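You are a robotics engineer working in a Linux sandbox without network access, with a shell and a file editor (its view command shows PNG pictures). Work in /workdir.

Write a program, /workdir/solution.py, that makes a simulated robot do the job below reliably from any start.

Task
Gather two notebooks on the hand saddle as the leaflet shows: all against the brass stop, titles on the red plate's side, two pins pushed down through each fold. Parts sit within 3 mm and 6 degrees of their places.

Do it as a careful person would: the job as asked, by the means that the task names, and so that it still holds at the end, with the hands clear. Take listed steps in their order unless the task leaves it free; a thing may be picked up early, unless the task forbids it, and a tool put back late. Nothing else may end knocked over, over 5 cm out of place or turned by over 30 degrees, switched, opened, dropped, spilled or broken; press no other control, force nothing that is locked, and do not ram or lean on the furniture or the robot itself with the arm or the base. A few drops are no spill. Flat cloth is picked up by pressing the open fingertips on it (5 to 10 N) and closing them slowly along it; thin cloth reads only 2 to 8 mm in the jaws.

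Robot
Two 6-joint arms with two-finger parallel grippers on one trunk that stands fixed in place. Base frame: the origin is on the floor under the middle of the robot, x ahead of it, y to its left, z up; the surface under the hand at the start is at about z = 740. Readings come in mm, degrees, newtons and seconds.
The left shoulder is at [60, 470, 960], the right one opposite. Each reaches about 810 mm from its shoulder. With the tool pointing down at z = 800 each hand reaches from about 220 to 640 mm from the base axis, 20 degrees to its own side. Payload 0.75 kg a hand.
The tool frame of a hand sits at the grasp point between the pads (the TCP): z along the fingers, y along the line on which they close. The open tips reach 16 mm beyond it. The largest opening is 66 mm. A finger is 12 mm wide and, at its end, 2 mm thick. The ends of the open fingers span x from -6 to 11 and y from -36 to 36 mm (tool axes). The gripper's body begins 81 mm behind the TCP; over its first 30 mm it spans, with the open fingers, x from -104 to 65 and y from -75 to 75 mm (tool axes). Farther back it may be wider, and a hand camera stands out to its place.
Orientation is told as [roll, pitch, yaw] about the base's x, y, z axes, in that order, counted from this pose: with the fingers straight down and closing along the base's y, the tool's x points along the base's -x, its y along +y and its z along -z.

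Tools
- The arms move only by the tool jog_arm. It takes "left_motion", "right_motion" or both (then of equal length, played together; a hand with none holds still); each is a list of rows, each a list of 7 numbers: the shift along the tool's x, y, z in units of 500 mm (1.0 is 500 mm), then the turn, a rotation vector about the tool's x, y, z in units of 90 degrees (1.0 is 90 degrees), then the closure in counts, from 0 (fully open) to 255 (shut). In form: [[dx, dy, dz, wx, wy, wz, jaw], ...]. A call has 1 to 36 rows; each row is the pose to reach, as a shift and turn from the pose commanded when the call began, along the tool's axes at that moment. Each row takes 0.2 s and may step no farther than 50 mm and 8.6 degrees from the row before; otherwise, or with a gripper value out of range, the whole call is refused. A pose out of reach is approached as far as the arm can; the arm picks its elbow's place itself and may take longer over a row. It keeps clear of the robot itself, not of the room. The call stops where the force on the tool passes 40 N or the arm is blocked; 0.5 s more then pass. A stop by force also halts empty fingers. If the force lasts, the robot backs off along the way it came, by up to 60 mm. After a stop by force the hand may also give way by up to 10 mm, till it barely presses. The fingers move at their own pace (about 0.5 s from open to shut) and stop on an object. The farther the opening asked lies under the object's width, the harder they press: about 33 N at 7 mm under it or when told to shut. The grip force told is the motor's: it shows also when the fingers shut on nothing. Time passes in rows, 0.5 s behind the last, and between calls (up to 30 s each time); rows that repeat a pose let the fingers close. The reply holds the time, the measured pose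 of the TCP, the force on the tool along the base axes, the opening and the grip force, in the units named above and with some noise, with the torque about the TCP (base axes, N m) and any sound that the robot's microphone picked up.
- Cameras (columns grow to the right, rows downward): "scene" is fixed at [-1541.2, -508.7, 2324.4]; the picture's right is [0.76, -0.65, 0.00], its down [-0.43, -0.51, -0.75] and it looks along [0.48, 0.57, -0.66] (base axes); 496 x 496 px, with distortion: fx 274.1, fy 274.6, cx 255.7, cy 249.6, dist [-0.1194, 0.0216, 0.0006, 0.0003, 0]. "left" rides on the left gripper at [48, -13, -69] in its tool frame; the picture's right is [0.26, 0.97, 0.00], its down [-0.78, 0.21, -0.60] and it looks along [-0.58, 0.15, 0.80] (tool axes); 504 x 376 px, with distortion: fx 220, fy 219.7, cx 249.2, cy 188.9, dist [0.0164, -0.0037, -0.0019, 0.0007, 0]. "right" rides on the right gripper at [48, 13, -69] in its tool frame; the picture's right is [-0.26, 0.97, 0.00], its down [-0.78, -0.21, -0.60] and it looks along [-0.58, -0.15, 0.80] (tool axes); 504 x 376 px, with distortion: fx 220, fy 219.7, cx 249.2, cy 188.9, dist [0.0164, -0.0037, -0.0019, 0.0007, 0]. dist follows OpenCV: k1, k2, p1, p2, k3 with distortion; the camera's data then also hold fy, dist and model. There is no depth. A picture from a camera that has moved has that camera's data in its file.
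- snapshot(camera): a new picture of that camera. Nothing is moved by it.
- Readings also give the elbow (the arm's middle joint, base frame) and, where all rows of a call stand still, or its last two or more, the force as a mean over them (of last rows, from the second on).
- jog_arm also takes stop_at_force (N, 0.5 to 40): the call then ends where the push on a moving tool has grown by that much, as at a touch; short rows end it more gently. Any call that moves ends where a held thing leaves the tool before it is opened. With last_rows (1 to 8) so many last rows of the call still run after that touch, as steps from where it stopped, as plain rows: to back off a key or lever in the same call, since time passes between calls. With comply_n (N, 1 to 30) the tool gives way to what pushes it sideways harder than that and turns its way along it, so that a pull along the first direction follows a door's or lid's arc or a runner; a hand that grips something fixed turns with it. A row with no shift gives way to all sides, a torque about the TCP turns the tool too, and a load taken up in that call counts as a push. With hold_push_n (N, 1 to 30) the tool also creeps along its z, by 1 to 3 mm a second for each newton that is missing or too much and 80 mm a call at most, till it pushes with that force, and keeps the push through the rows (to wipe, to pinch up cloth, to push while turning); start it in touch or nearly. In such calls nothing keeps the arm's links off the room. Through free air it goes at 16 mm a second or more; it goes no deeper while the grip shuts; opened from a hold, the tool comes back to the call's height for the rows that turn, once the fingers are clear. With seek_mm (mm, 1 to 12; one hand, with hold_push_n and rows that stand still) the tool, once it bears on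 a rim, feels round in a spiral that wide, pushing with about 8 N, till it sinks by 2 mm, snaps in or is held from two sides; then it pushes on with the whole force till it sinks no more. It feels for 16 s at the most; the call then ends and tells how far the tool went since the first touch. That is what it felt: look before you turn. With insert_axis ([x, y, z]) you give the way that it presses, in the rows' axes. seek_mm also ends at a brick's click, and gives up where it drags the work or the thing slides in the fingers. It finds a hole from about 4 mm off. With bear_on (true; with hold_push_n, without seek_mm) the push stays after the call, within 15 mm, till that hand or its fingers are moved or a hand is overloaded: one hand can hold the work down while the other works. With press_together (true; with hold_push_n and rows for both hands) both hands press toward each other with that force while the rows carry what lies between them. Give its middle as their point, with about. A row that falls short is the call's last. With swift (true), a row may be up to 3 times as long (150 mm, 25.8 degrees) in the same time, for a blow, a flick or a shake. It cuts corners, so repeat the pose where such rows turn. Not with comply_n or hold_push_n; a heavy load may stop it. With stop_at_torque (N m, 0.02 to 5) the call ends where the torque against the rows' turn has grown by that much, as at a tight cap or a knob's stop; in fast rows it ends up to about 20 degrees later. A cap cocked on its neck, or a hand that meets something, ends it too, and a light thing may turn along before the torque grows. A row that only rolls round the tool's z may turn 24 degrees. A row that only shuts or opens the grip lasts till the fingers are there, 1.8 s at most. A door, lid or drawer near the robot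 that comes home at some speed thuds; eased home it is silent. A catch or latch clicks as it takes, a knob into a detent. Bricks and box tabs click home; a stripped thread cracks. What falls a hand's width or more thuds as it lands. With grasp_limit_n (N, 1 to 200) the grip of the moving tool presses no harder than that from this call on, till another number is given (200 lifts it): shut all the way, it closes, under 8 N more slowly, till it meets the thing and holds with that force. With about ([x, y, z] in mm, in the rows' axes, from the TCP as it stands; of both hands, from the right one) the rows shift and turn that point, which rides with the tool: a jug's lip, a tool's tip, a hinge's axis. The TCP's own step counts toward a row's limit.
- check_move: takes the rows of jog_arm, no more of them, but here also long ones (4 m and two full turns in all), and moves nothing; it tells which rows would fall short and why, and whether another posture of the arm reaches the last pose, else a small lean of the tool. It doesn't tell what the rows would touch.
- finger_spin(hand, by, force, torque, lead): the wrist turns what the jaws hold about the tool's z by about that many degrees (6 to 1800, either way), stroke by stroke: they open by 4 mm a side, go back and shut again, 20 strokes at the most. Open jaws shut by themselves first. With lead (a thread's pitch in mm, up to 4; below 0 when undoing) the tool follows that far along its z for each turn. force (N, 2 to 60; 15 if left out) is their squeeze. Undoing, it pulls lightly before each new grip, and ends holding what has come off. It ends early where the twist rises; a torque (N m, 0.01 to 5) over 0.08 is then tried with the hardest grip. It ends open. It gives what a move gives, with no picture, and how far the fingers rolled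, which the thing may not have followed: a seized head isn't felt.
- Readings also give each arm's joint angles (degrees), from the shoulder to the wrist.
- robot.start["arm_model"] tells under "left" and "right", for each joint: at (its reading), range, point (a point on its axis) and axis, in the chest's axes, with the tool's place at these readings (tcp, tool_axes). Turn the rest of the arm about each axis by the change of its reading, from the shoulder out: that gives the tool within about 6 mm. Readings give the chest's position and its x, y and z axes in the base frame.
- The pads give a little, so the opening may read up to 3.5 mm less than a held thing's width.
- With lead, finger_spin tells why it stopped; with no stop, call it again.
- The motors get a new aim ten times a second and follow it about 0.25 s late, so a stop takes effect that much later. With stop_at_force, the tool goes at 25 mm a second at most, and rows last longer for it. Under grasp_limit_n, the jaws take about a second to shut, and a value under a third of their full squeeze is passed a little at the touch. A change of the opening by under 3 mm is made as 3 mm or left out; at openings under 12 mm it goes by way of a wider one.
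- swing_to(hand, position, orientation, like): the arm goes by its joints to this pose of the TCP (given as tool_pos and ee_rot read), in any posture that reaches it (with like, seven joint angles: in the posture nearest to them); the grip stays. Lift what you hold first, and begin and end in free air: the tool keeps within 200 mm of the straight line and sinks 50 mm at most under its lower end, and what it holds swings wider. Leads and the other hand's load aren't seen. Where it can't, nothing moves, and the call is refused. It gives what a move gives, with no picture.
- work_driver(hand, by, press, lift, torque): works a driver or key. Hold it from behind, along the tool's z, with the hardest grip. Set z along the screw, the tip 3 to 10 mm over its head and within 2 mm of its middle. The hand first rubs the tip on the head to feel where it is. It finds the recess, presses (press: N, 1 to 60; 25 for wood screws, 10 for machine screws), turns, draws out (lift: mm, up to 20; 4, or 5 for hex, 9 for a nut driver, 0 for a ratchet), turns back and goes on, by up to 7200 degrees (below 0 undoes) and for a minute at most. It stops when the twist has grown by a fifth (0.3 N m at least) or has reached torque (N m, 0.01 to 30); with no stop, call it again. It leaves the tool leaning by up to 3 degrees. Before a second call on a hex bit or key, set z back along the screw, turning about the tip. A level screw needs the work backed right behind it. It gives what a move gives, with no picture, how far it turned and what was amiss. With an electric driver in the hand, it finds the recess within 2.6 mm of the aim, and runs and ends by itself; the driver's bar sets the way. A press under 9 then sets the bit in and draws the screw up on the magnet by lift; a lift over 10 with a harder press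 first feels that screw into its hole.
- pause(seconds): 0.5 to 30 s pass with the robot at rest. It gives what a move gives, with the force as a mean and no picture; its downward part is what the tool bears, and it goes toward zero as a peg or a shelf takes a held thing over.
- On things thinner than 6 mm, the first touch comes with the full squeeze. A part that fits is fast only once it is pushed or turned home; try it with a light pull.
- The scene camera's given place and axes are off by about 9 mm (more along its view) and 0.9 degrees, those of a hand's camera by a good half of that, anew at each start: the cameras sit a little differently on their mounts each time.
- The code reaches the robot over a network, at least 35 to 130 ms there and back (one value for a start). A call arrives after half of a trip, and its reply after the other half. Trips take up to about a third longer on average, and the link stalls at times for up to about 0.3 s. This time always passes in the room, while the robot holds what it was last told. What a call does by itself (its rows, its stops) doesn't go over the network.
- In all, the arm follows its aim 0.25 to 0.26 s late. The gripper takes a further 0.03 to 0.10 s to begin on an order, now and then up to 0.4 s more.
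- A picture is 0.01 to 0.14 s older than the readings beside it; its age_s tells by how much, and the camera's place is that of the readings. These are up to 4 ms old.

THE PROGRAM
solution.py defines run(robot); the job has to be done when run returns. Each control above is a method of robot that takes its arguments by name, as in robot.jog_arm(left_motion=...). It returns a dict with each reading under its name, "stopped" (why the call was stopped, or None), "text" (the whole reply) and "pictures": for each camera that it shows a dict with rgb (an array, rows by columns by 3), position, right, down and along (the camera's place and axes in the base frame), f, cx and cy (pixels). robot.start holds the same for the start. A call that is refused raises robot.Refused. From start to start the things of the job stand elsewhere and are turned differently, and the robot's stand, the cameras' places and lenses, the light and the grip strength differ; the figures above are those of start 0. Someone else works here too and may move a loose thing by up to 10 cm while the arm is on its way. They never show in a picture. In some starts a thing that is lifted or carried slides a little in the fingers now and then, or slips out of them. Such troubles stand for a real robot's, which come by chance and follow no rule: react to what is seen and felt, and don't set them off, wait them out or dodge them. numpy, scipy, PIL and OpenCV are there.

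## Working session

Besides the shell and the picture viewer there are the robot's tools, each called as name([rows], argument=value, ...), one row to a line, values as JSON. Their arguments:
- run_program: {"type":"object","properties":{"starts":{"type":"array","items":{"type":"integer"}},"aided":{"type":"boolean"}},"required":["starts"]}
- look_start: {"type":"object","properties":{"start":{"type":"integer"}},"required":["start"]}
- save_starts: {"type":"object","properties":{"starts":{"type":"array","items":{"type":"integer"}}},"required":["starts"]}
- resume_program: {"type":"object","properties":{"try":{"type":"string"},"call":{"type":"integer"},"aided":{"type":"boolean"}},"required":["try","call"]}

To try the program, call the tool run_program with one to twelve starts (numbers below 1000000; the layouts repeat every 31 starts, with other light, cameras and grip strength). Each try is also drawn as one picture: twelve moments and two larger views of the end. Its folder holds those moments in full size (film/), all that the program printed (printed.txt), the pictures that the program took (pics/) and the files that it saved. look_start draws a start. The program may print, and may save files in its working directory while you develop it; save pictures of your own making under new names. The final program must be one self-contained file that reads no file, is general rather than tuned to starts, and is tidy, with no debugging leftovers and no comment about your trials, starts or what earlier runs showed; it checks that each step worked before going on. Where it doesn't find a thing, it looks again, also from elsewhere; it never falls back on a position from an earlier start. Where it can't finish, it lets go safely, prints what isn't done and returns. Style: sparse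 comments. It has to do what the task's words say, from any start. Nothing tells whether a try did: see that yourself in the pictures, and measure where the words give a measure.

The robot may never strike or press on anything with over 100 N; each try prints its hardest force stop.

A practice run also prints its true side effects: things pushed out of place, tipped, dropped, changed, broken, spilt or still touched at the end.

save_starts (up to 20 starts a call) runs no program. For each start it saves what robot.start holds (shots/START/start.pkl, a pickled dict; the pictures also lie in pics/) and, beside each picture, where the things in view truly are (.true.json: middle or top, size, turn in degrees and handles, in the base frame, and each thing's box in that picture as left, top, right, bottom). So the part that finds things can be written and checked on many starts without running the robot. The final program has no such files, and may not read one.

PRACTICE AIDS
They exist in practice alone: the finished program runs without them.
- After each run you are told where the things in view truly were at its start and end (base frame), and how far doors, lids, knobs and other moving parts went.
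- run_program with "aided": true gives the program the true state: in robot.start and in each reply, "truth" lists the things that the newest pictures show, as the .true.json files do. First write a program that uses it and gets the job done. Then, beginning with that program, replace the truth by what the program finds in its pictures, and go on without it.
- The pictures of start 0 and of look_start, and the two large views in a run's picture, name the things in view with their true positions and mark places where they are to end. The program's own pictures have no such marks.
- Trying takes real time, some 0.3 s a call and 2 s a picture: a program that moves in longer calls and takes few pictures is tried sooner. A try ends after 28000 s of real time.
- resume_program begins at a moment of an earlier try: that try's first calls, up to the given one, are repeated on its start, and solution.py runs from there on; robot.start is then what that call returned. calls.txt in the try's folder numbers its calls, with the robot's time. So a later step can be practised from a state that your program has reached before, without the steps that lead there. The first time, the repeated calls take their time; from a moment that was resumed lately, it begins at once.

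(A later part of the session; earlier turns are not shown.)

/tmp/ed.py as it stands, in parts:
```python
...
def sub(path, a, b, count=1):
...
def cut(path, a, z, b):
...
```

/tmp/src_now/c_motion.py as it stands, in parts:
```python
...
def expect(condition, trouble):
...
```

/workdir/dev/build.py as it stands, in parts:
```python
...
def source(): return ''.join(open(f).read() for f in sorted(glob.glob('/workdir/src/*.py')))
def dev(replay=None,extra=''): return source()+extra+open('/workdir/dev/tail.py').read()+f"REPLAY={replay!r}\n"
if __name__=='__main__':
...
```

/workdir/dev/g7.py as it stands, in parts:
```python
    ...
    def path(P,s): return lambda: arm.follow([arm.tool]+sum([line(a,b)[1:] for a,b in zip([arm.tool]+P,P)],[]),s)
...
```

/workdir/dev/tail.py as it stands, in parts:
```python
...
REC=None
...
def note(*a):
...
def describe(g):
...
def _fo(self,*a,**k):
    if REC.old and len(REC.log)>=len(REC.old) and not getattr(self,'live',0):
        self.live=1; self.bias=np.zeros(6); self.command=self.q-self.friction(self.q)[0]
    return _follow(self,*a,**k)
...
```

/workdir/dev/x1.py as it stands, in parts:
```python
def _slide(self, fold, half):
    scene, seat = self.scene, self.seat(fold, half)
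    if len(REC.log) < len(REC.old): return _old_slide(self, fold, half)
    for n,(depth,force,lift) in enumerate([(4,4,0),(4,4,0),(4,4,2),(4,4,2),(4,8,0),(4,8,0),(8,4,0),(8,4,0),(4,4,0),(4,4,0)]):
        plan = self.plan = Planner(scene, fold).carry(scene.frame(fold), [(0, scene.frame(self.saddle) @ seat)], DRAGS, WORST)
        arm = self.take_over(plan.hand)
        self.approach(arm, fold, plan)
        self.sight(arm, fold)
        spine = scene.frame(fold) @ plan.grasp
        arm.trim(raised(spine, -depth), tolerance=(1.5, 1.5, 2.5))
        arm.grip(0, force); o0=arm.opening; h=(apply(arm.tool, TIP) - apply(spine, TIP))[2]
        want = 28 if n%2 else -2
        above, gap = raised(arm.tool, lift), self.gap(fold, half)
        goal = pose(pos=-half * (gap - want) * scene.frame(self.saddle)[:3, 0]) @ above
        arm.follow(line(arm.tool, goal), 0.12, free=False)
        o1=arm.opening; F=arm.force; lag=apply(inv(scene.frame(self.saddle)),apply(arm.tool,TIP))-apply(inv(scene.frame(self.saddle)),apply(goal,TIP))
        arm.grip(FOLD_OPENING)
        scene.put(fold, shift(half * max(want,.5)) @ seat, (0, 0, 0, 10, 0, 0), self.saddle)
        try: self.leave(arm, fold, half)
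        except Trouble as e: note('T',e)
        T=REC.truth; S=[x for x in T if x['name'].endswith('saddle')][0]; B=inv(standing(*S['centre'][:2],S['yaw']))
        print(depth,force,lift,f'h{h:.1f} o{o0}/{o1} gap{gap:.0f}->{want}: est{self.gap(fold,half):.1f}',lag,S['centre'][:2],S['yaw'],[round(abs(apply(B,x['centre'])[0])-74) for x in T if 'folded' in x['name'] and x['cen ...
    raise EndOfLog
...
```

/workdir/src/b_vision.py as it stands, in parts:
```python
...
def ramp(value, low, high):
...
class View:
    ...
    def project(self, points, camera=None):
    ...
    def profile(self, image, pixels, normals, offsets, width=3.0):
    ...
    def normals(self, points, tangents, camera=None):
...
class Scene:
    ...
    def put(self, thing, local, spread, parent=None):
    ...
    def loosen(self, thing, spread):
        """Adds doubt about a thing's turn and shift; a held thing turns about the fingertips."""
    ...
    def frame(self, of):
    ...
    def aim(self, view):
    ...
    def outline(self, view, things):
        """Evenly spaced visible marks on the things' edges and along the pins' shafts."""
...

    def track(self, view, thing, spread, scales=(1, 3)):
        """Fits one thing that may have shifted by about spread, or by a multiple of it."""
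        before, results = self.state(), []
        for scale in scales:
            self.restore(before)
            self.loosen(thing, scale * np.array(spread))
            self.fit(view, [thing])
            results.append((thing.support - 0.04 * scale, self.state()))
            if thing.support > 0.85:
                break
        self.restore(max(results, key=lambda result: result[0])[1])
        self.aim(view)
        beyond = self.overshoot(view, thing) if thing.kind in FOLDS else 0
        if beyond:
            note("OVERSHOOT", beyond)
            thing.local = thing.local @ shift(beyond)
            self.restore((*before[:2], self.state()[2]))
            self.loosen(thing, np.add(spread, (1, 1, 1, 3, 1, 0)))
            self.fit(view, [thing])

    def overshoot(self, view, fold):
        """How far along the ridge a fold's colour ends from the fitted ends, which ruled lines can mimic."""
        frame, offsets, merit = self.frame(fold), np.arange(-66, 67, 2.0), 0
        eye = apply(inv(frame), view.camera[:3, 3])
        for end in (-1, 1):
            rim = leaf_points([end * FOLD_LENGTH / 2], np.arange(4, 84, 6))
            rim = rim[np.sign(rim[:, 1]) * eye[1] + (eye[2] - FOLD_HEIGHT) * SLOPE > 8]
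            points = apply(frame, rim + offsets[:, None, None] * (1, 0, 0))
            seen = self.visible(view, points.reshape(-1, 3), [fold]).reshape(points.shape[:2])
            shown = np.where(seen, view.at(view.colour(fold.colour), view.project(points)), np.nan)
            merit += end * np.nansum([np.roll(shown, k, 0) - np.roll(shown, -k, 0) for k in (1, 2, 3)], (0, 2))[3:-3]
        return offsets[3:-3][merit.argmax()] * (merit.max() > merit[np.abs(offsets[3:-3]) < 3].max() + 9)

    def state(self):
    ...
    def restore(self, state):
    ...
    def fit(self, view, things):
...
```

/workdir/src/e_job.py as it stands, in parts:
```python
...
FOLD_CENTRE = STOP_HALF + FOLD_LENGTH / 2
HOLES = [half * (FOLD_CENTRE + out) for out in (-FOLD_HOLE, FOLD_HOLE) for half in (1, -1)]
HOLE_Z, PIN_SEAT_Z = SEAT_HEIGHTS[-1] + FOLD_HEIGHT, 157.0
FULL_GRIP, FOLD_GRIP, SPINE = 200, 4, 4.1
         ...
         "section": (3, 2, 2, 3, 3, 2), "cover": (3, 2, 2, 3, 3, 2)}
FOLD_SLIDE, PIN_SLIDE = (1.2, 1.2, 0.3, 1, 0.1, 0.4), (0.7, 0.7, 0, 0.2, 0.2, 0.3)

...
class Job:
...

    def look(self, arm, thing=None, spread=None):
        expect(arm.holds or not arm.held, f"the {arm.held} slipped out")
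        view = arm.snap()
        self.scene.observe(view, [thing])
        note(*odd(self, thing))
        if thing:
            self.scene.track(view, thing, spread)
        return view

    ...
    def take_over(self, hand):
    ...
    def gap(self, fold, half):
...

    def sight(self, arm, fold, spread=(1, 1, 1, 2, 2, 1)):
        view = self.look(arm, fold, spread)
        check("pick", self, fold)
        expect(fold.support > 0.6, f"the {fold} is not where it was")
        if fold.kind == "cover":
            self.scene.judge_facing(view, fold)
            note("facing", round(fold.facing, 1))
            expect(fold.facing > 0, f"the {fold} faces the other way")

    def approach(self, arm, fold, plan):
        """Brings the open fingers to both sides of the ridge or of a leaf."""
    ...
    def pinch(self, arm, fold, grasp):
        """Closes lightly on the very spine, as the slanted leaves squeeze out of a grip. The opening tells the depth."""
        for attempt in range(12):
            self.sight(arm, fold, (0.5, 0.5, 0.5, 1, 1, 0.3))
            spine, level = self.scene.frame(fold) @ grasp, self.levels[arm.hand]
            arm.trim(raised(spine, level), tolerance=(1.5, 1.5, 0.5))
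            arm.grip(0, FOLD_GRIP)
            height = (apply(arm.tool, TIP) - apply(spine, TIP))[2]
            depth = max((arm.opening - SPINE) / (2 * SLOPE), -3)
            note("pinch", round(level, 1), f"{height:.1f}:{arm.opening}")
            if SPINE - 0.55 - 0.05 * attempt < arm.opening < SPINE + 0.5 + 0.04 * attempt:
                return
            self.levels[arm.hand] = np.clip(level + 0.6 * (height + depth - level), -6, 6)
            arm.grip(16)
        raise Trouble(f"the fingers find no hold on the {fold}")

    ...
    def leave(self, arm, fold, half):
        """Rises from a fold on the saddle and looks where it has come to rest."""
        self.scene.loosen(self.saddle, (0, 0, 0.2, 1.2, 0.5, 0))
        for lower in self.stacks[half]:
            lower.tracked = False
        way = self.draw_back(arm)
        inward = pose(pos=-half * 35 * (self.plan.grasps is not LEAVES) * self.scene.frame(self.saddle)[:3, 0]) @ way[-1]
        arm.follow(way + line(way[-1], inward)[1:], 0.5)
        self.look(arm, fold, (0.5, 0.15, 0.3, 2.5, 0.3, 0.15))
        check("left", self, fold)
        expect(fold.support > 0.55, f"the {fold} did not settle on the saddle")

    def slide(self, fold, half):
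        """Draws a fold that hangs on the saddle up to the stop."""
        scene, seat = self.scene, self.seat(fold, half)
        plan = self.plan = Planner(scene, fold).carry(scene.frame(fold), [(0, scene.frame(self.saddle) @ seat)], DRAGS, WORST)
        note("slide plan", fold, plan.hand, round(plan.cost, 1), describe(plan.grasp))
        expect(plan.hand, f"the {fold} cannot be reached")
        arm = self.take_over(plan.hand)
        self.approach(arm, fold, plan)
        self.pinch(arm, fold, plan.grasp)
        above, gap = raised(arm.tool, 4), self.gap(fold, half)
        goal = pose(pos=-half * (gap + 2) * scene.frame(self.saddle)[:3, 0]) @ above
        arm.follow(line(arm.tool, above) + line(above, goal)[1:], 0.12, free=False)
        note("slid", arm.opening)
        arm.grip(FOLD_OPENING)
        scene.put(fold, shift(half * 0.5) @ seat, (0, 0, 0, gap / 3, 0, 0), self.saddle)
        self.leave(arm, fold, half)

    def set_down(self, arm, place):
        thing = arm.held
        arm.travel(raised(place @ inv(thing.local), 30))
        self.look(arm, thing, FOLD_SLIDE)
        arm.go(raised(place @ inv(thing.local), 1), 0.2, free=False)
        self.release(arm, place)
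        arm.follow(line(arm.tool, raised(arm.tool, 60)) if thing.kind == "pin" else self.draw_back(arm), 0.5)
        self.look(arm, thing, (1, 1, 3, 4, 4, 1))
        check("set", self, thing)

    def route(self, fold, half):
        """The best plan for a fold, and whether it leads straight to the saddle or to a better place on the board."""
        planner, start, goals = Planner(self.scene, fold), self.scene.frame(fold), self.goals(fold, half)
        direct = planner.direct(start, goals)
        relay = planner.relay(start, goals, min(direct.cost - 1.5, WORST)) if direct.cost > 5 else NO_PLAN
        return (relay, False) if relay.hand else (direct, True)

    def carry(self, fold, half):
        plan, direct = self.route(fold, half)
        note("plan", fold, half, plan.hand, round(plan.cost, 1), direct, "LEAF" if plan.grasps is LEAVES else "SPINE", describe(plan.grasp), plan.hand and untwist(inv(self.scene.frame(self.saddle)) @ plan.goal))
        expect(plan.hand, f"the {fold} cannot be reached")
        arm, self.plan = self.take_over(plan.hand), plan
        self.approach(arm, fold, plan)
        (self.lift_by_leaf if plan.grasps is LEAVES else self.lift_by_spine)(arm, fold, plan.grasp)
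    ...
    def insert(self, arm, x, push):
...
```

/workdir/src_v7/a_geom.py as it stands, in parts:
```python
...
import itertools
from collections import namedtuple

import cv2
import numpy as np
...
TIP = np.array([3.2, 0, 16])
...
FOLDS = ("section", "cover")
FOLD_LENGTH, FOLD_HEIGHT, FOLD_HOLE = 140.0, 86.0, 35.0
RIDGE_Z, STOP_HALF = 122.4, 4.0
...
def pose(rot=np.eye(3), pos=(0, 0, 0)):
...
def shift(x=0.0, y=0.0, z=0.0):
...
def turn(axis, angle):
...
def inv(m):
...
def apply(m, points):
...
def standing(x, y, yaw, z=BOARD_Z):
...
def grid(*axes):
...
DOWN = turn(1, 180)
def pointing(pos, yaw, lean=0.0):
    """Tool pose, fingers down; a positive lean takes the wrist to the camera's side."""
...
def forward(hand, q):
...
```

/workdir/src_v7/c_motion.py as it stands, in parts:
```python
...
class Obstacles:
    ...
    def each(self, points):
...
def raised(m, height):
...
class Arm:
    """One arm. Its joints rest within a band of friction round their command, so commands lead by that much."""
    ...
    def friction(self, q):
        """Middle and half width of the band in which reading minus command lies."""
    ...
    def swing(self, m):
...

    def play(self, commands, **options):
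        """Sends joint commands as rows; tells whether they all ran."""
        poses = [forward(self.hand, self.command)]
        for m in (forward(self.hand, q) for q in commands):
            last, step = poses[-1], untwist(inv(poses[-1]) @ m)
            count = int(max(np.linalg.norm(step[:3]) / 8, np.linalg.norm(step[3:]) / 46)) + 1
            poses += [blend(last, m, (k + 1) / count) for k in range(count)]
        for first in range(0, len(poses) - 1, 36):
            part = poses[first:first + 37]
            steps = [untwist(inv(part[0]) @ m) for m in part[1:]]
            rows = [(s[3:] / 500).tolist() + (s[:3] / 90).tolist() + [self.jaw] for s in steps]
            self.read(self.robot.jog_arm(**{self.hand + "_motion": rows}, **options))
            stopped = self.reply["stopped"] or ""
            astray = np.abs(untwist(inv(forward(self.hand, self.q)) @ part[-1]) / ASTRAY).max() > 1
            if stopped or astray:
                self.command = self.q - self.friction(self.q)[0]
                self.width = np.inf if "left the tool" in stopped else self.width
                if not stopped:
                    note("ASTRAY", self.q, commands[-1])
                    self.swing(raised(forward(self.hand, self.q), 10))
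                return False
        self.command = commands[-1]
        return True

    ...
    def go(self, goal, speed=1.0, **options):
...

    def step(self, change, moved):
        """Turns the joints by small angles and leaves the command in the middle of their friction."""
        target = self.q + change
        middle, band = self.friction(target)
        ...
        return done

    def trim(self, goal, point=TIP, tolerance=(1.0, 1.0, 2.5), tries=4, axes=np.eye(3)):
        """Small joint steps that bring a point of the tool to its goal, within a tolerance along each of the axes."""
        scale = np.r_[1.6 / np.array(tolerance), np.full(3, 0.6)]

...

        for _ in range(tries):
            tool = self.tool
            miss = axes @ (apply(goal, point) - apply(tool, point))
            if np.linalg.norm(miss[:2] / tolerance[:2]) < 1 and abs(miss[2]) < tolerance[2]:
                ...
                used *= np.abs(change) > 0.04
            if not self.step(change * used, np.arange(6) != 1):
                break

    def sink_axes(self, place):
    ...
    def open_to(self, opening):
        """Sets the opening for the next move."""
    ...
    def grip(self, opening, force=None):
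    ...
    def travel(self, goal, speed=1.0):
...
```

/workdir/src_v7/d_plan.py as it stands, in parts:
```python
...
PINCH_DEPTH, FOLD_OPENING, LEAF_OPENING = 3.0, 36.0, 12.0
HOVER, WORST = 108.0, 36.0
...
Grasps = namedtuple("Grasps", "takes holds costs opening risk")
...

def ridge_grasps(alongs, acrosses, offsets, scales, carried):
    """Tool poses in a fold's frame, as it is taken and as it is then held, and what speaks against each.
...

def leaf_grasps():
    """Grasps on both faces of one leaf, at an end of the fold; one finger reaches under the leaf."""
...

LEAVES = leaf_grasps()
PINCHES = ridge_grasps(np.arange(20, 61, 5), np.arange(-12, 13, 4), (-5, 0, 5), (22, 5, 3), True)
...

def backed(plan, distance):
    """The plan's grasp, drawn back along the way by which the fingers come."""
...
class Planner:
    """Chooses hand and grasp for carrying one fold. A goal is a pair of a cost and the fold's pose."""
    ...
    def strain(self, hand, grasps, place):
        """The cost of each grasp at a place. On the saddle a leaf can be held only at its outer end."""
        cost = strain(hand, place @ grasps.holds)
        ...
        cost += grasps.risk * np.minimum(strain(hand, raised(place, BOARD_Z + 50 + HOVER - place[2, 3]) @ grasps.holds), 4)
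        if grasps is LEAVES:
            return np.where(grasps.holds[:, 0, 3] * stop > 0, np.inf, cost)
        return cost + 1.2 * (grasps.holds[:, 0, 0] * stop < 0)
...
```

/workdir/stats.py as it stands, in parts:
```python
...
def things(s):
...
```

```bash
cd /workdir; cat > /tmp/p.py <<'E'
import sys; sys.path.insert(0,'/workdir/dev')
from ed import *
V='/workdir/src/b_vision.py'; J='/workdir/src/e_job.py'; M='/workdir/src/c_motion.py'; T='/workdir/dev/tail.py'
sub(M,'''                self.command = self.q - self.friction(self.q)[0]
                self.width = np.inf if "left the tool" in stopped else self.width
                if not stopped:
                    note("ASTRAY", self.q, commands[-1])
                    self.swing(raised(forward(self.hand, self.q), 10))
                return False
''','''                note("ASTRAY", self.q, commands[-1]) if not stopped else 0
                self.width = np.inf if "left the tool" in stopped else self.width
                self.settle()
                return False
''')
sub(M,'''    def play(self, commands, **options):''','''    def settle(self):
        """Puts the command to where the arm is, so that it is known again and presses on nothing."""
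        self.command = self.q - self.friction(self.q)[0]
        with suppress(self.robot.Refused):
            self.swing(forward(self.hand, self.command))

    def play(self, commands, **options):''')
sub('/workdir/src/a_geom.py','from collections import namedtuple\n','from collections import namedtuple\nfrom contextlib import suppress\n')
cut(M,'    def step(self, change, moved):','    def trim(','''    def step(self, change, urge):
        """Turns the joints by small angles and leaves the command in the middle of their friction."""
        target = self.q + change
        middle, band = self.friction(target)
        done = self.play([target - middle + (band + urge) * np.sign(change)] * 3 + [target - middle])
        self.bias += done * ((np.arange(6) != 1) | (change != 0)) * 0.2 * np.clip(self.q - target, -0.4, 0.4)
        return done

''')
sub(M,'''        for _ in range(tries):
            tool = self.tool
''','''        urge = np.zeros(6)
        for _ in range(tries):
            tool, before = self.tool, self.q
''')
sub(M,'''            if not self.step(change * used, np.arange(6) != 1):
                break
''','''            if not self.step(change * used, urge):
                break
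            stuck = (self.q - before)[1] * np.sign(change[1]) < 0.4 * abs(change[1])
            urge[1] = (urge[1] + 0.15) * (stuck and used[1])
''')
sub(T,"self.live=1; self.bias=np.zeros(6); self.command=self.q-self.friction(self.q)[0]","self.live=1; self.bias=np.zeros(6); self.settle()")
E
python3 /tmp/p.py; sed -i 's/enumerate(\[.*\]):/enumerate([(9,4,5),(9,4,5),(9,4,8),(9,4,8),(12,4,7),(12,4,7),(9,8,5),(9,8,5),(9,4,5),(9,4,5),(9,4,8)]):/; s/arm.follow(line(arm.tool, goal), 0.12, free=False)/arm.follow(line(arm.tool, raised(arm.tool,lift*.6))+line(raised(arm.tool,lift*.6), goal)[1:], 0.15, free=False)/' dev/x1.py
cat >> dev/x1.py <<'E'
_settle=Arm.settle
def _st(self):
    if len(REC.log)>=len(REC.old): return _settle(self)
    self.command=self.q-self.friction(self.q)[0]
Arm.settle=_st
E
python3 dev/build.py runs/036_start6/log.pkl 300 dev/x1.py
```

```text
(no output)
```

resume_program(try="036_start6", call=300, aided=true)

```text
start 6: the program ran to its end; ended at 675 s after 153 calls; force stops 0; side effects: none; picture: runs/038_start6/film.png
truly, at the start (base frame, mm): gathering saddle middle [599.0, 48.0, 824.0], turned -102.0 degrees; white folded section middle [416.0, 346.0, 795.0], turned -91.0 degrees; white folded section middle [633.0, -271.0, 795.0], turned -124.0 degrees; yellow folded section middle [402.0, -69.0, 795.0], turned 169.0 degrees; yellow folded section middle [628.0, 352.0, 795.0], turned -86.0 degrees; blue folded section middle [520.0, 315.0, 795.0], turned -91.0 degrees; blue folded section middle [427.0, -329.0, 795.0], turned -96.0 degrees; teal folded cover middle [405.0, 125.0, 795.0], turned -14.0 degrees; purple folded cover middle [515.0, -265.0, 795.0], turned -91.0 degrees; red register pin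 middle [392.0, 50.0, 782.0], turned -90.0 degrees; red register pin middle [391.0, 0.0, 782.0], turned -90.0 degrees; red register pin middle [447.0, 49.0, 782.0], turned -90.0 degrees; red register pin middle [446.0, -1.0, 782.0], turned -90.0 degrees; gathering board middle [518.0, 25.0, 757.0], turned -91.0 degrees
truly, at the end (base frame, mm): gathering saddle middle [599.0, 48.0, 824.0], turned -102.0 degrees; white folded section middle [618.0, 138.0, 836.0], turned -102.0 degrees; white folded section middle [583.0, -26.0, 836.0], turned -102.0 degrees; yellow folded section middle [402.0, -69.0, 795.0], turned 169.0 degrees; yellow folded section middle [620.0, 145.0, 840.0], turned -102.0 degrees; blue folded section middle [521.0, 314.0, 795.0], turned -91.0 degrees; blue folded section middle [427.0, -329.0, 795.0], turned -96.0 degrees; teal folded cover middle [405.0, 125.0, 795.0], turned -14.0 degrees; purple folded cover middle [515.0, -265.0, 795.0], turned -91.0 degrees; red register pin middle [392.0, 50.0, 782.0], turned -90.0 degrees; red register pin middle [391.0, 0.0, 782.0], turned -90.0 degrees; red register pin middle [447.0, 49.0, 782.0], turned -90.0 degrees; red register pin middle [446.0, -1.0, 782.0], turned -90.0 degrees; gathering board middle [518.0, 25.0, 757.0], turned -91.0 degrees; gathering leaflet middle [862.0, 68.0, 873.0], turned -84.0 degrees
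9 4 5 h-10.9 o12.9/9.3 gap33->-2: est5.6 [-16.2   0.6  -1.5] [599.0, 48.0] -102.0 [0, 1, 6]
9 4 5 h-9.2 o12.0/4.8 gap6->28: est26.4 [0.3 0.6 4.3] [599.0, 48.0] -102.0 [16, 1, 26]
9 4 8 h-7.5 o9.6/5.1 gap27->-2: est21.2 [-22.0   0.3  -1.0] [599.0, 48.0] -102.0 [11, 1, 21]
9 4 8 h-5.9 o8.4/0.0 gap22->28: est23.5 [-1.9  0.4  4.3] [599.0, 48.0] -102.0 [13, 1, 23]
12 4 7 h-10.3 o12.3/8.1 gap24->-2: est23.1 [-23.8   0.7  -1.6] [599.0, 48.0] -102.0 [13, 2, 23]
12 4 7 h-11.7 o12.9/3.3 gap23->28: est27.8 [-1.5  0.4  5.4] [599.0, 48.0] -102.0 [16, 1, 27]
9 8 5 h-6.5 o8.7/5.7 gap28->-2: est0.5 [-2.0 -0.1 -0.6] [599.0, 48.0] -102.0 [0, 1, 1]
9 8 5 h-4.9 o7.5/0.0 gap1->28: est15.0 [ 6.9 -1.6  4.4] [599.0, 48.0] -102.0 [11, 1, 15]
9 4 5 h-7.4 o9.3/6.9 gap16->-2: est4.1 [-6.2  0.5 -0.7] [599.0, 48.0] -102.0 [0, 1, 4]
9 4 5 h-8.6 o10.5/7.5 gap4->28: est27.1 [ 0.7 -0.3  0.9] [599.0, 48.0] -102.0 [19, 1, 27]
9 4 8 h-10.4 o12.6/8.7 gap27->-2: est25.6 [-27.2   0.4  -3.1] [599.0, 48.0] -102.0 [18, 2, 25]
GOOD 1 bad white[-92   0  84]a0 yellow[ 155 -168   43]a89 yellow[-99   0  88]a0 blue[-244 -132   43]a11
```

```bash
cd /workdir; cat > /tmp/p.py <<'E'
import sys; sys.path.insert(0,'/workdir/dev')
from ed import *
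V='/workdir/src/b_vision.py'; J='/workdir/src/e_job.py'; M='/workdir/src/c_motion.py'; P='/workdir/src/d_plan.py'
cut(P,'def ridge_grasps(','def leaf_grasps','''def spine_grasps():
    """Tool poses in a fold's frame, as it is taken and as it is then held, and what speaks against each.

    The fingers lean along the ridge, so that one corner of each meets the spine.
    """
    rows = grid(np.arange(20, 61, 5), np.arange(-12, 13, 4), (-5, 0, 5), (1, -1), (1, -1))
    poses = [[shift(offset, 0, FOLD_HEIGHT - PINCH_DEPTH) @ turn(0, across * share) @ turn(1, along * way)
              @ turn(2, 90 - 90 * side) @ DOWN @ shift(*-TIP + (4.9 * side * way, 0, 0))
              for along, across, offset, way, side in rows] for share in (1, 0)]
    return Grasps(*np.array(poses), (((rows[:, :3] - (28, 0, 0)) / (22, 5, 3)) ** 2).sum(1) + 2, FOLD_OPENING, 1.2)


''')
cut(P,'LEAVES = leaf_grasps()','def backed','''def end_pushes():
    """Poses in which the lowest corner of the shut fingertips meets an end of the ridge."""
    rows = grid((1, -1), (1, -1), (-25, 0, 25), (5, 15, 25, 35), np.arange(-40, 51, 10))
    poses = np.array([shift(end * FOLD_LENGTH / 2, 0, FOLD_HEIGHT) @ turn(2, yaw) @ turn(1, end * out)
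                      @ pointing((0, 0, 0), 90 * side, lean) @ shift(*-TIP - (np.clip(lean / 4, -4.9, 4.9), 2.3 * end * side, 0))
                      for end, side, yaw, out, lean in rows])
    return Grasps(poses, poses, (((rows[:, 2:] - (0, 15, 30)) / (22, 14, 28)) ** 2).sum(1), 0.0, 0.0)


LEAVES, PINCHES, PUSHES = leaf_grasps(), spine_grasps(), end_pushes()


''')
sub(P,'''        if grasps is LEAVES:
            return np.where(grasps.holds''','''        if grasps is not PINCHES:
            return np.where(grasps.holds''')
sub(P,'On the saddle a leaf can be held only at its outer end.','On the saddle only the outer end is free.')
cut(V,'    def track(self','    def overshoot','''    def track(self, view, thing, spread, others=()):
        """Fits one thing that may have shifted by spread or more; a fold also at other offsets along its ridge."""
        before, results = self.state(), []

        def attempt(scale, along=0.0):
            self.restore(before)
            thing.local = thing.local @ shift(along)
            self.loosen(thing, scale * np.array(spread) + (0, 0, 0, 3 * bool(along), 0, 0))
            self.fit(view, [thing])
            ends = self.end_contrast(view, thing) if thing.kind in FOLDS else 1
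            merit = thing.support + 0.8 * ends - 0.04 * scale - 0.08 * bool(along)
            thing.support = min(thing.support, ends + 0.2)
            results.append((merit, self.state()))
            return thing.support > 0.85 and ends > 0.9

        if not attempt(1) and not attempt(3) and thing.kind in FOLDS:
            self.restore((before[0], before[1], before[2]))
            others = [self.overshoot(view, thing), *others]
        for along in others:
            if abs(along) > 3:
                attempt(1, along)
        self.restore(max(results, key=lambda result: result[0])[1])
        self.aim(view)
        note("OVERSHOOT", (inv(before[2][self.things.index(thing)]["local"]) @ thing.local)[0, 3]) if np.argmax([r[0] for r in results]) > 1 else 0

    def end_contrast(self, view, fold):
        """How far the two sides of a fold's fitted ends differ; those of a printed line do not."""
        marks = self.outline(view, [fold])
        ends = np.abs(marks.tangents @ self.frame(fold)[:3, 0]) < 0.5
        if not ends.any():
            return 0.85
        points = marks.points[ends]
        sides = view.profile(view.image, view.project(points), view.normals(points, marks.tangents[ends]), np.array([-4.5, 4.5]))
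        return (ramp(np.linalg.norm(sides[:, 0] - sides[:, 1], axis=1), 8, 30).sum() + 3.4) / (ends.sum() + 4)

''')
sub(V,'''            self.restore((before[0], before[1], before[2]))
            others = [self.overshoot(view, thing), *others]
''','''            self.restore(results[0][1])
            fitted = (inv(start) @ thing.local)[0, 3]
            self.aim(view)
            others = [fitted + self.overshoot(view, thing), *others]
''')
sub(V,"        before, results = self.state(), []\n\n        def attempt(scale","        before, start, results = self.state(), thing.local, []\n\n        def attempt(scale")
sub(V,'''(inv(before[2][self.things.index(thing)]["local"]) @ thing.local)''','(inv(start) @ thing.local)')
sub(V,'''"""How far along the ridge a fold's colour ends from the fitted ends, which ruled lines can mimic."""''','''"""How far along the ridge a fold's colour ends from its fitted ends."""''')
sub(V,"return offsets[3:-3][merit.argmax()] * (merit.max() > merit[np.abs(offsets[3:-3]) < 3].max() + 9)","return offsets[3 + merit.argmax()] * (merit.max() > 3)")
sub(J,'''    def look(self, arm, thing=None, spread=None):''','''    def look(self, arm, thing=None, spread=None, others=()):''')
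sub(J,"self.scene.track(view, thing, spread)","self.scene.track(view, thing, spread, others)")
sub(J,'''            self.levels[arm.hand] = np.clip(level + 0.6 * (height + depth - level), -6, 6)
''','''            better = 0.6 * (height + depth - level)
            self.levels[arm.hand] = np.clip(level + (better if arm.opening > SPINE else min(better, 0)), -6, 6)
''')
cut(J,'    def slide(self, fold, half):','    def set_down(','''    def slide(self, fold, half):
        """Pushes a fold that hangs on the saddle up to the stop; the fingertips pass just over the saddle's end."""
        scene, seat = self.scene, self.seat(fold, half)
        plan = Planner(scene, fold).carry(scene.frame(fold), [(0, scene.frame(self.saddle) @ seat)], PUSHES, WORST)
        note("slide plan", fold, plan.hand, round(plan.cost, 1), describe(plan.grasp))
        expect(plan.hand, f"the {fold} cannot be reached")
        arm, room = self.take_over(plan.hand), seat[2, 3] + FOLD_HEIGHT - RIDGE_Z
        depth = min(room / 2, 6)

        def tool(gap, rise=0.0):
            return scene.frame(self.saddle) @ shift(half * gap, 0, rise - depth) @ seat @ plan.grasp

        def pushed(gap):
            """Moves the fingertips in to this gap and tells how far short they stay."""
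            before = self.gap(fold, half)
            arm.go(tool(gap), 0.15, free=False)
            short = half * ((arm.tool - tool(gap))[:3, 3] @ scene.frame(self.saddle)[:3, 0])
            scene.put(fold, shift(half * np.clip(gap + short, 0.3, before)) @ seat, (0, 0, 0, 1.5, 0, 0), self.saddle)
            return short, [half * seat[0, 0] * (before - self.gap(fold, half))]

        arm.open_to(0)
        arm.travel(tool(max(self.gap(fold, half) + 12, OVERHANG + 8), 30))
        self.sight(arm, fold)
        for _ in range(4):
            expect(arm.go(tool(max(self.gap(fold, half) + 7, OVERHANG + 4)), 0.3), f"the way to the {fold} is blocked")
            self.sight(arm, fold)
            if self.gap(fold, half) > OVERHANG + 6:
                self.sight(arm, fold, others=pushed(OVERHANG + 4)[1])
            arm.trim(tool(OVERHANG + 4), tolerance=(1.5, 1.5, max(room / 2 - 1.5, 0.8)), tries=6)
            z0 = ((arm.tool - tool(0))[2, 3])
            short, unmoved = pushed(-2.5)
            z1 = ((arm.tool - tool(0))[2, 3])
            arm.go(tool(OVERHANG + 4, 25), 0.4, free=False)
            self.sight(arm, fold, others=unmoved)
            note("pushed", f"{depth:.1f} z{z0:.1f}/{z1:.1f} short {short:.1f} gap {self.gap(fold, half):.1f}")
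            if self.gap(fold, half) < 1.2:
                break
            depth = np.clip(depth + (-1 if short > 8 else 1) * (self.gap(fold, half) > 4), -1, room + 1)
        arm.go(raised(arm.tool, 30), 0.6)

''')
sub(J,'''    def sight(self, arm, fold, spread=(1, 1, 1, 2, 2, 1)):
        view = self.look(arm, fold, spread)
''','''    def sight(self, arm, fold, scale=1.0, others=()):
        view = self.look(arm, fold, scale * np.array(ASTRIDE if fold.parent else (1, 1, 1, 2, 2, 1)), others)
''')
sub(J,"self.sight(arm, fold, (0.5, 0.5, 0.5, 1, 1, 0.3))","self.sight(arm, fold, 0.5)")
sub(J,"self.look(arm, fold, (0.5, 0.15, 0.3, 2.5, 0.3, 0.15))","self.look(arm, fold, ASTRIDE)")
sub(J,"FOLD_SLIDE, PIN_SLIDE =","ASTRIDE = (0.2, 0.1, 0.1, 2.5, 0.15, 0.1)\nFOLD_SLIDE, PIN_SLIDE =")
sub(J,"HOLES = [half","OVERHANG = 154.8 - STOP_HALF - FOLD_LENGTH\nHOLES = [half")
E
python3 /tmp/p.py; cat > dev/x1.py <<'E'

DRAGS=PINCHES._replace(holds=PINCHES.takes)
def _slide(self, fold, half):
    scene, seat = self.scene, self.seat(fold, half)
    if len(REC.log) < len(REC.old): raise EndOfLog
    def show(tag):
        T=REC.truth; S=[x for x in T if x['name'].endswith('saddle')][0]; B=inv(standing(*S['centre'][:2],S['yaw']))
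        print(len(REC.log),tag,f'est{self.gap(fold,half):.1f}',S['centre'][:2],S['yaw'],[round(abs(apply(B,x['centre'])[0])-74) for x in T if 'folded' in x['name'] and x['centre'][2]>820])
    for n in range(3):
        try: _new_slide(self,fold,half)
        except Trouble as e: print('T',e)
        show('in')
        rows = grid([35], (16,-16), (20,-20), (1, -1), (1, -1))
        ps=np.array([shift(offset, 0, FOLD_HEIGHT - PINCH_DEPTH) @ turn(0, across) @ turn(1, along * way) @ turn(2, 90 - 90 * side) @ DOWN @ shift(*-TIP + (4.9 * side * way, 0, 0)) for along, across, offset, way, side in rows])
        G=Grasps(ps,ps,np.zeros(len(ps)),36,0)
        plan = self.plan = Planner(scene, fold).carry(scene.frame(fold), [(0, scene.frame(self.saddle) @ seat)], G, WORST)
        arm = self.take_over(plan.hand)
        self.approach(arm, fold, plan)
        arm.trim(raised(scene.frame(fold) @ plan.grasp, -9), tolerance=(1.5, 1.5, 2.5))
        arm.grip(0, 4)
        arm.go(pose(pos=half * 30 * scene.frame(self.saddle)[:3, 0]) @ arm.tool, 0.15, free=False)
        arm.grip(FOLD_OPENING)
        scene.put(fold, shift(half * 29) @ seat, (0, 0, 0, 5, 0, 0), self.saddle)
        self.leave(arm, fold, half); show('out')
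    raise EndOfLog
_new_slide=Job.slide
Job.slide=_slide
E
grep -n "slide plan" runs/036_start6/notes.txt | head -3;  grep -n "left white" runs/036_start6/notes.txt | head -3 | cut -c1-150
```

```text
15:[42] slide plan white section right 0.6 along-40 across-0 off-16 cam+1
35:[77] slide plan white section left 8.2 along30 across16 off16 cam-1
47:[105] slide plan white section left 8.5 along35 across16 off16 cam-1
14:[42] left white sup0.91/46 S0.93/71 est[100.0  -0.1  84.0] rpy[-0.1  0.1 -0.0] true[100.2  -0.2  84.0] y0 t0
22:[54] left white sup1.00/50 S0.88/187 est[74.6  0.1 84.0] rpy[-0.0 -0.0 -0.1] true[74.7 -0.5 84.0] y0 t0
34:[77] left white sup1.00/52 S0.79/77 est[-97.9  -0.1  83.9] rpy[-0.1 -0.2 -0.0] true[-97.1  -0.2  84.0] y0 t0
```

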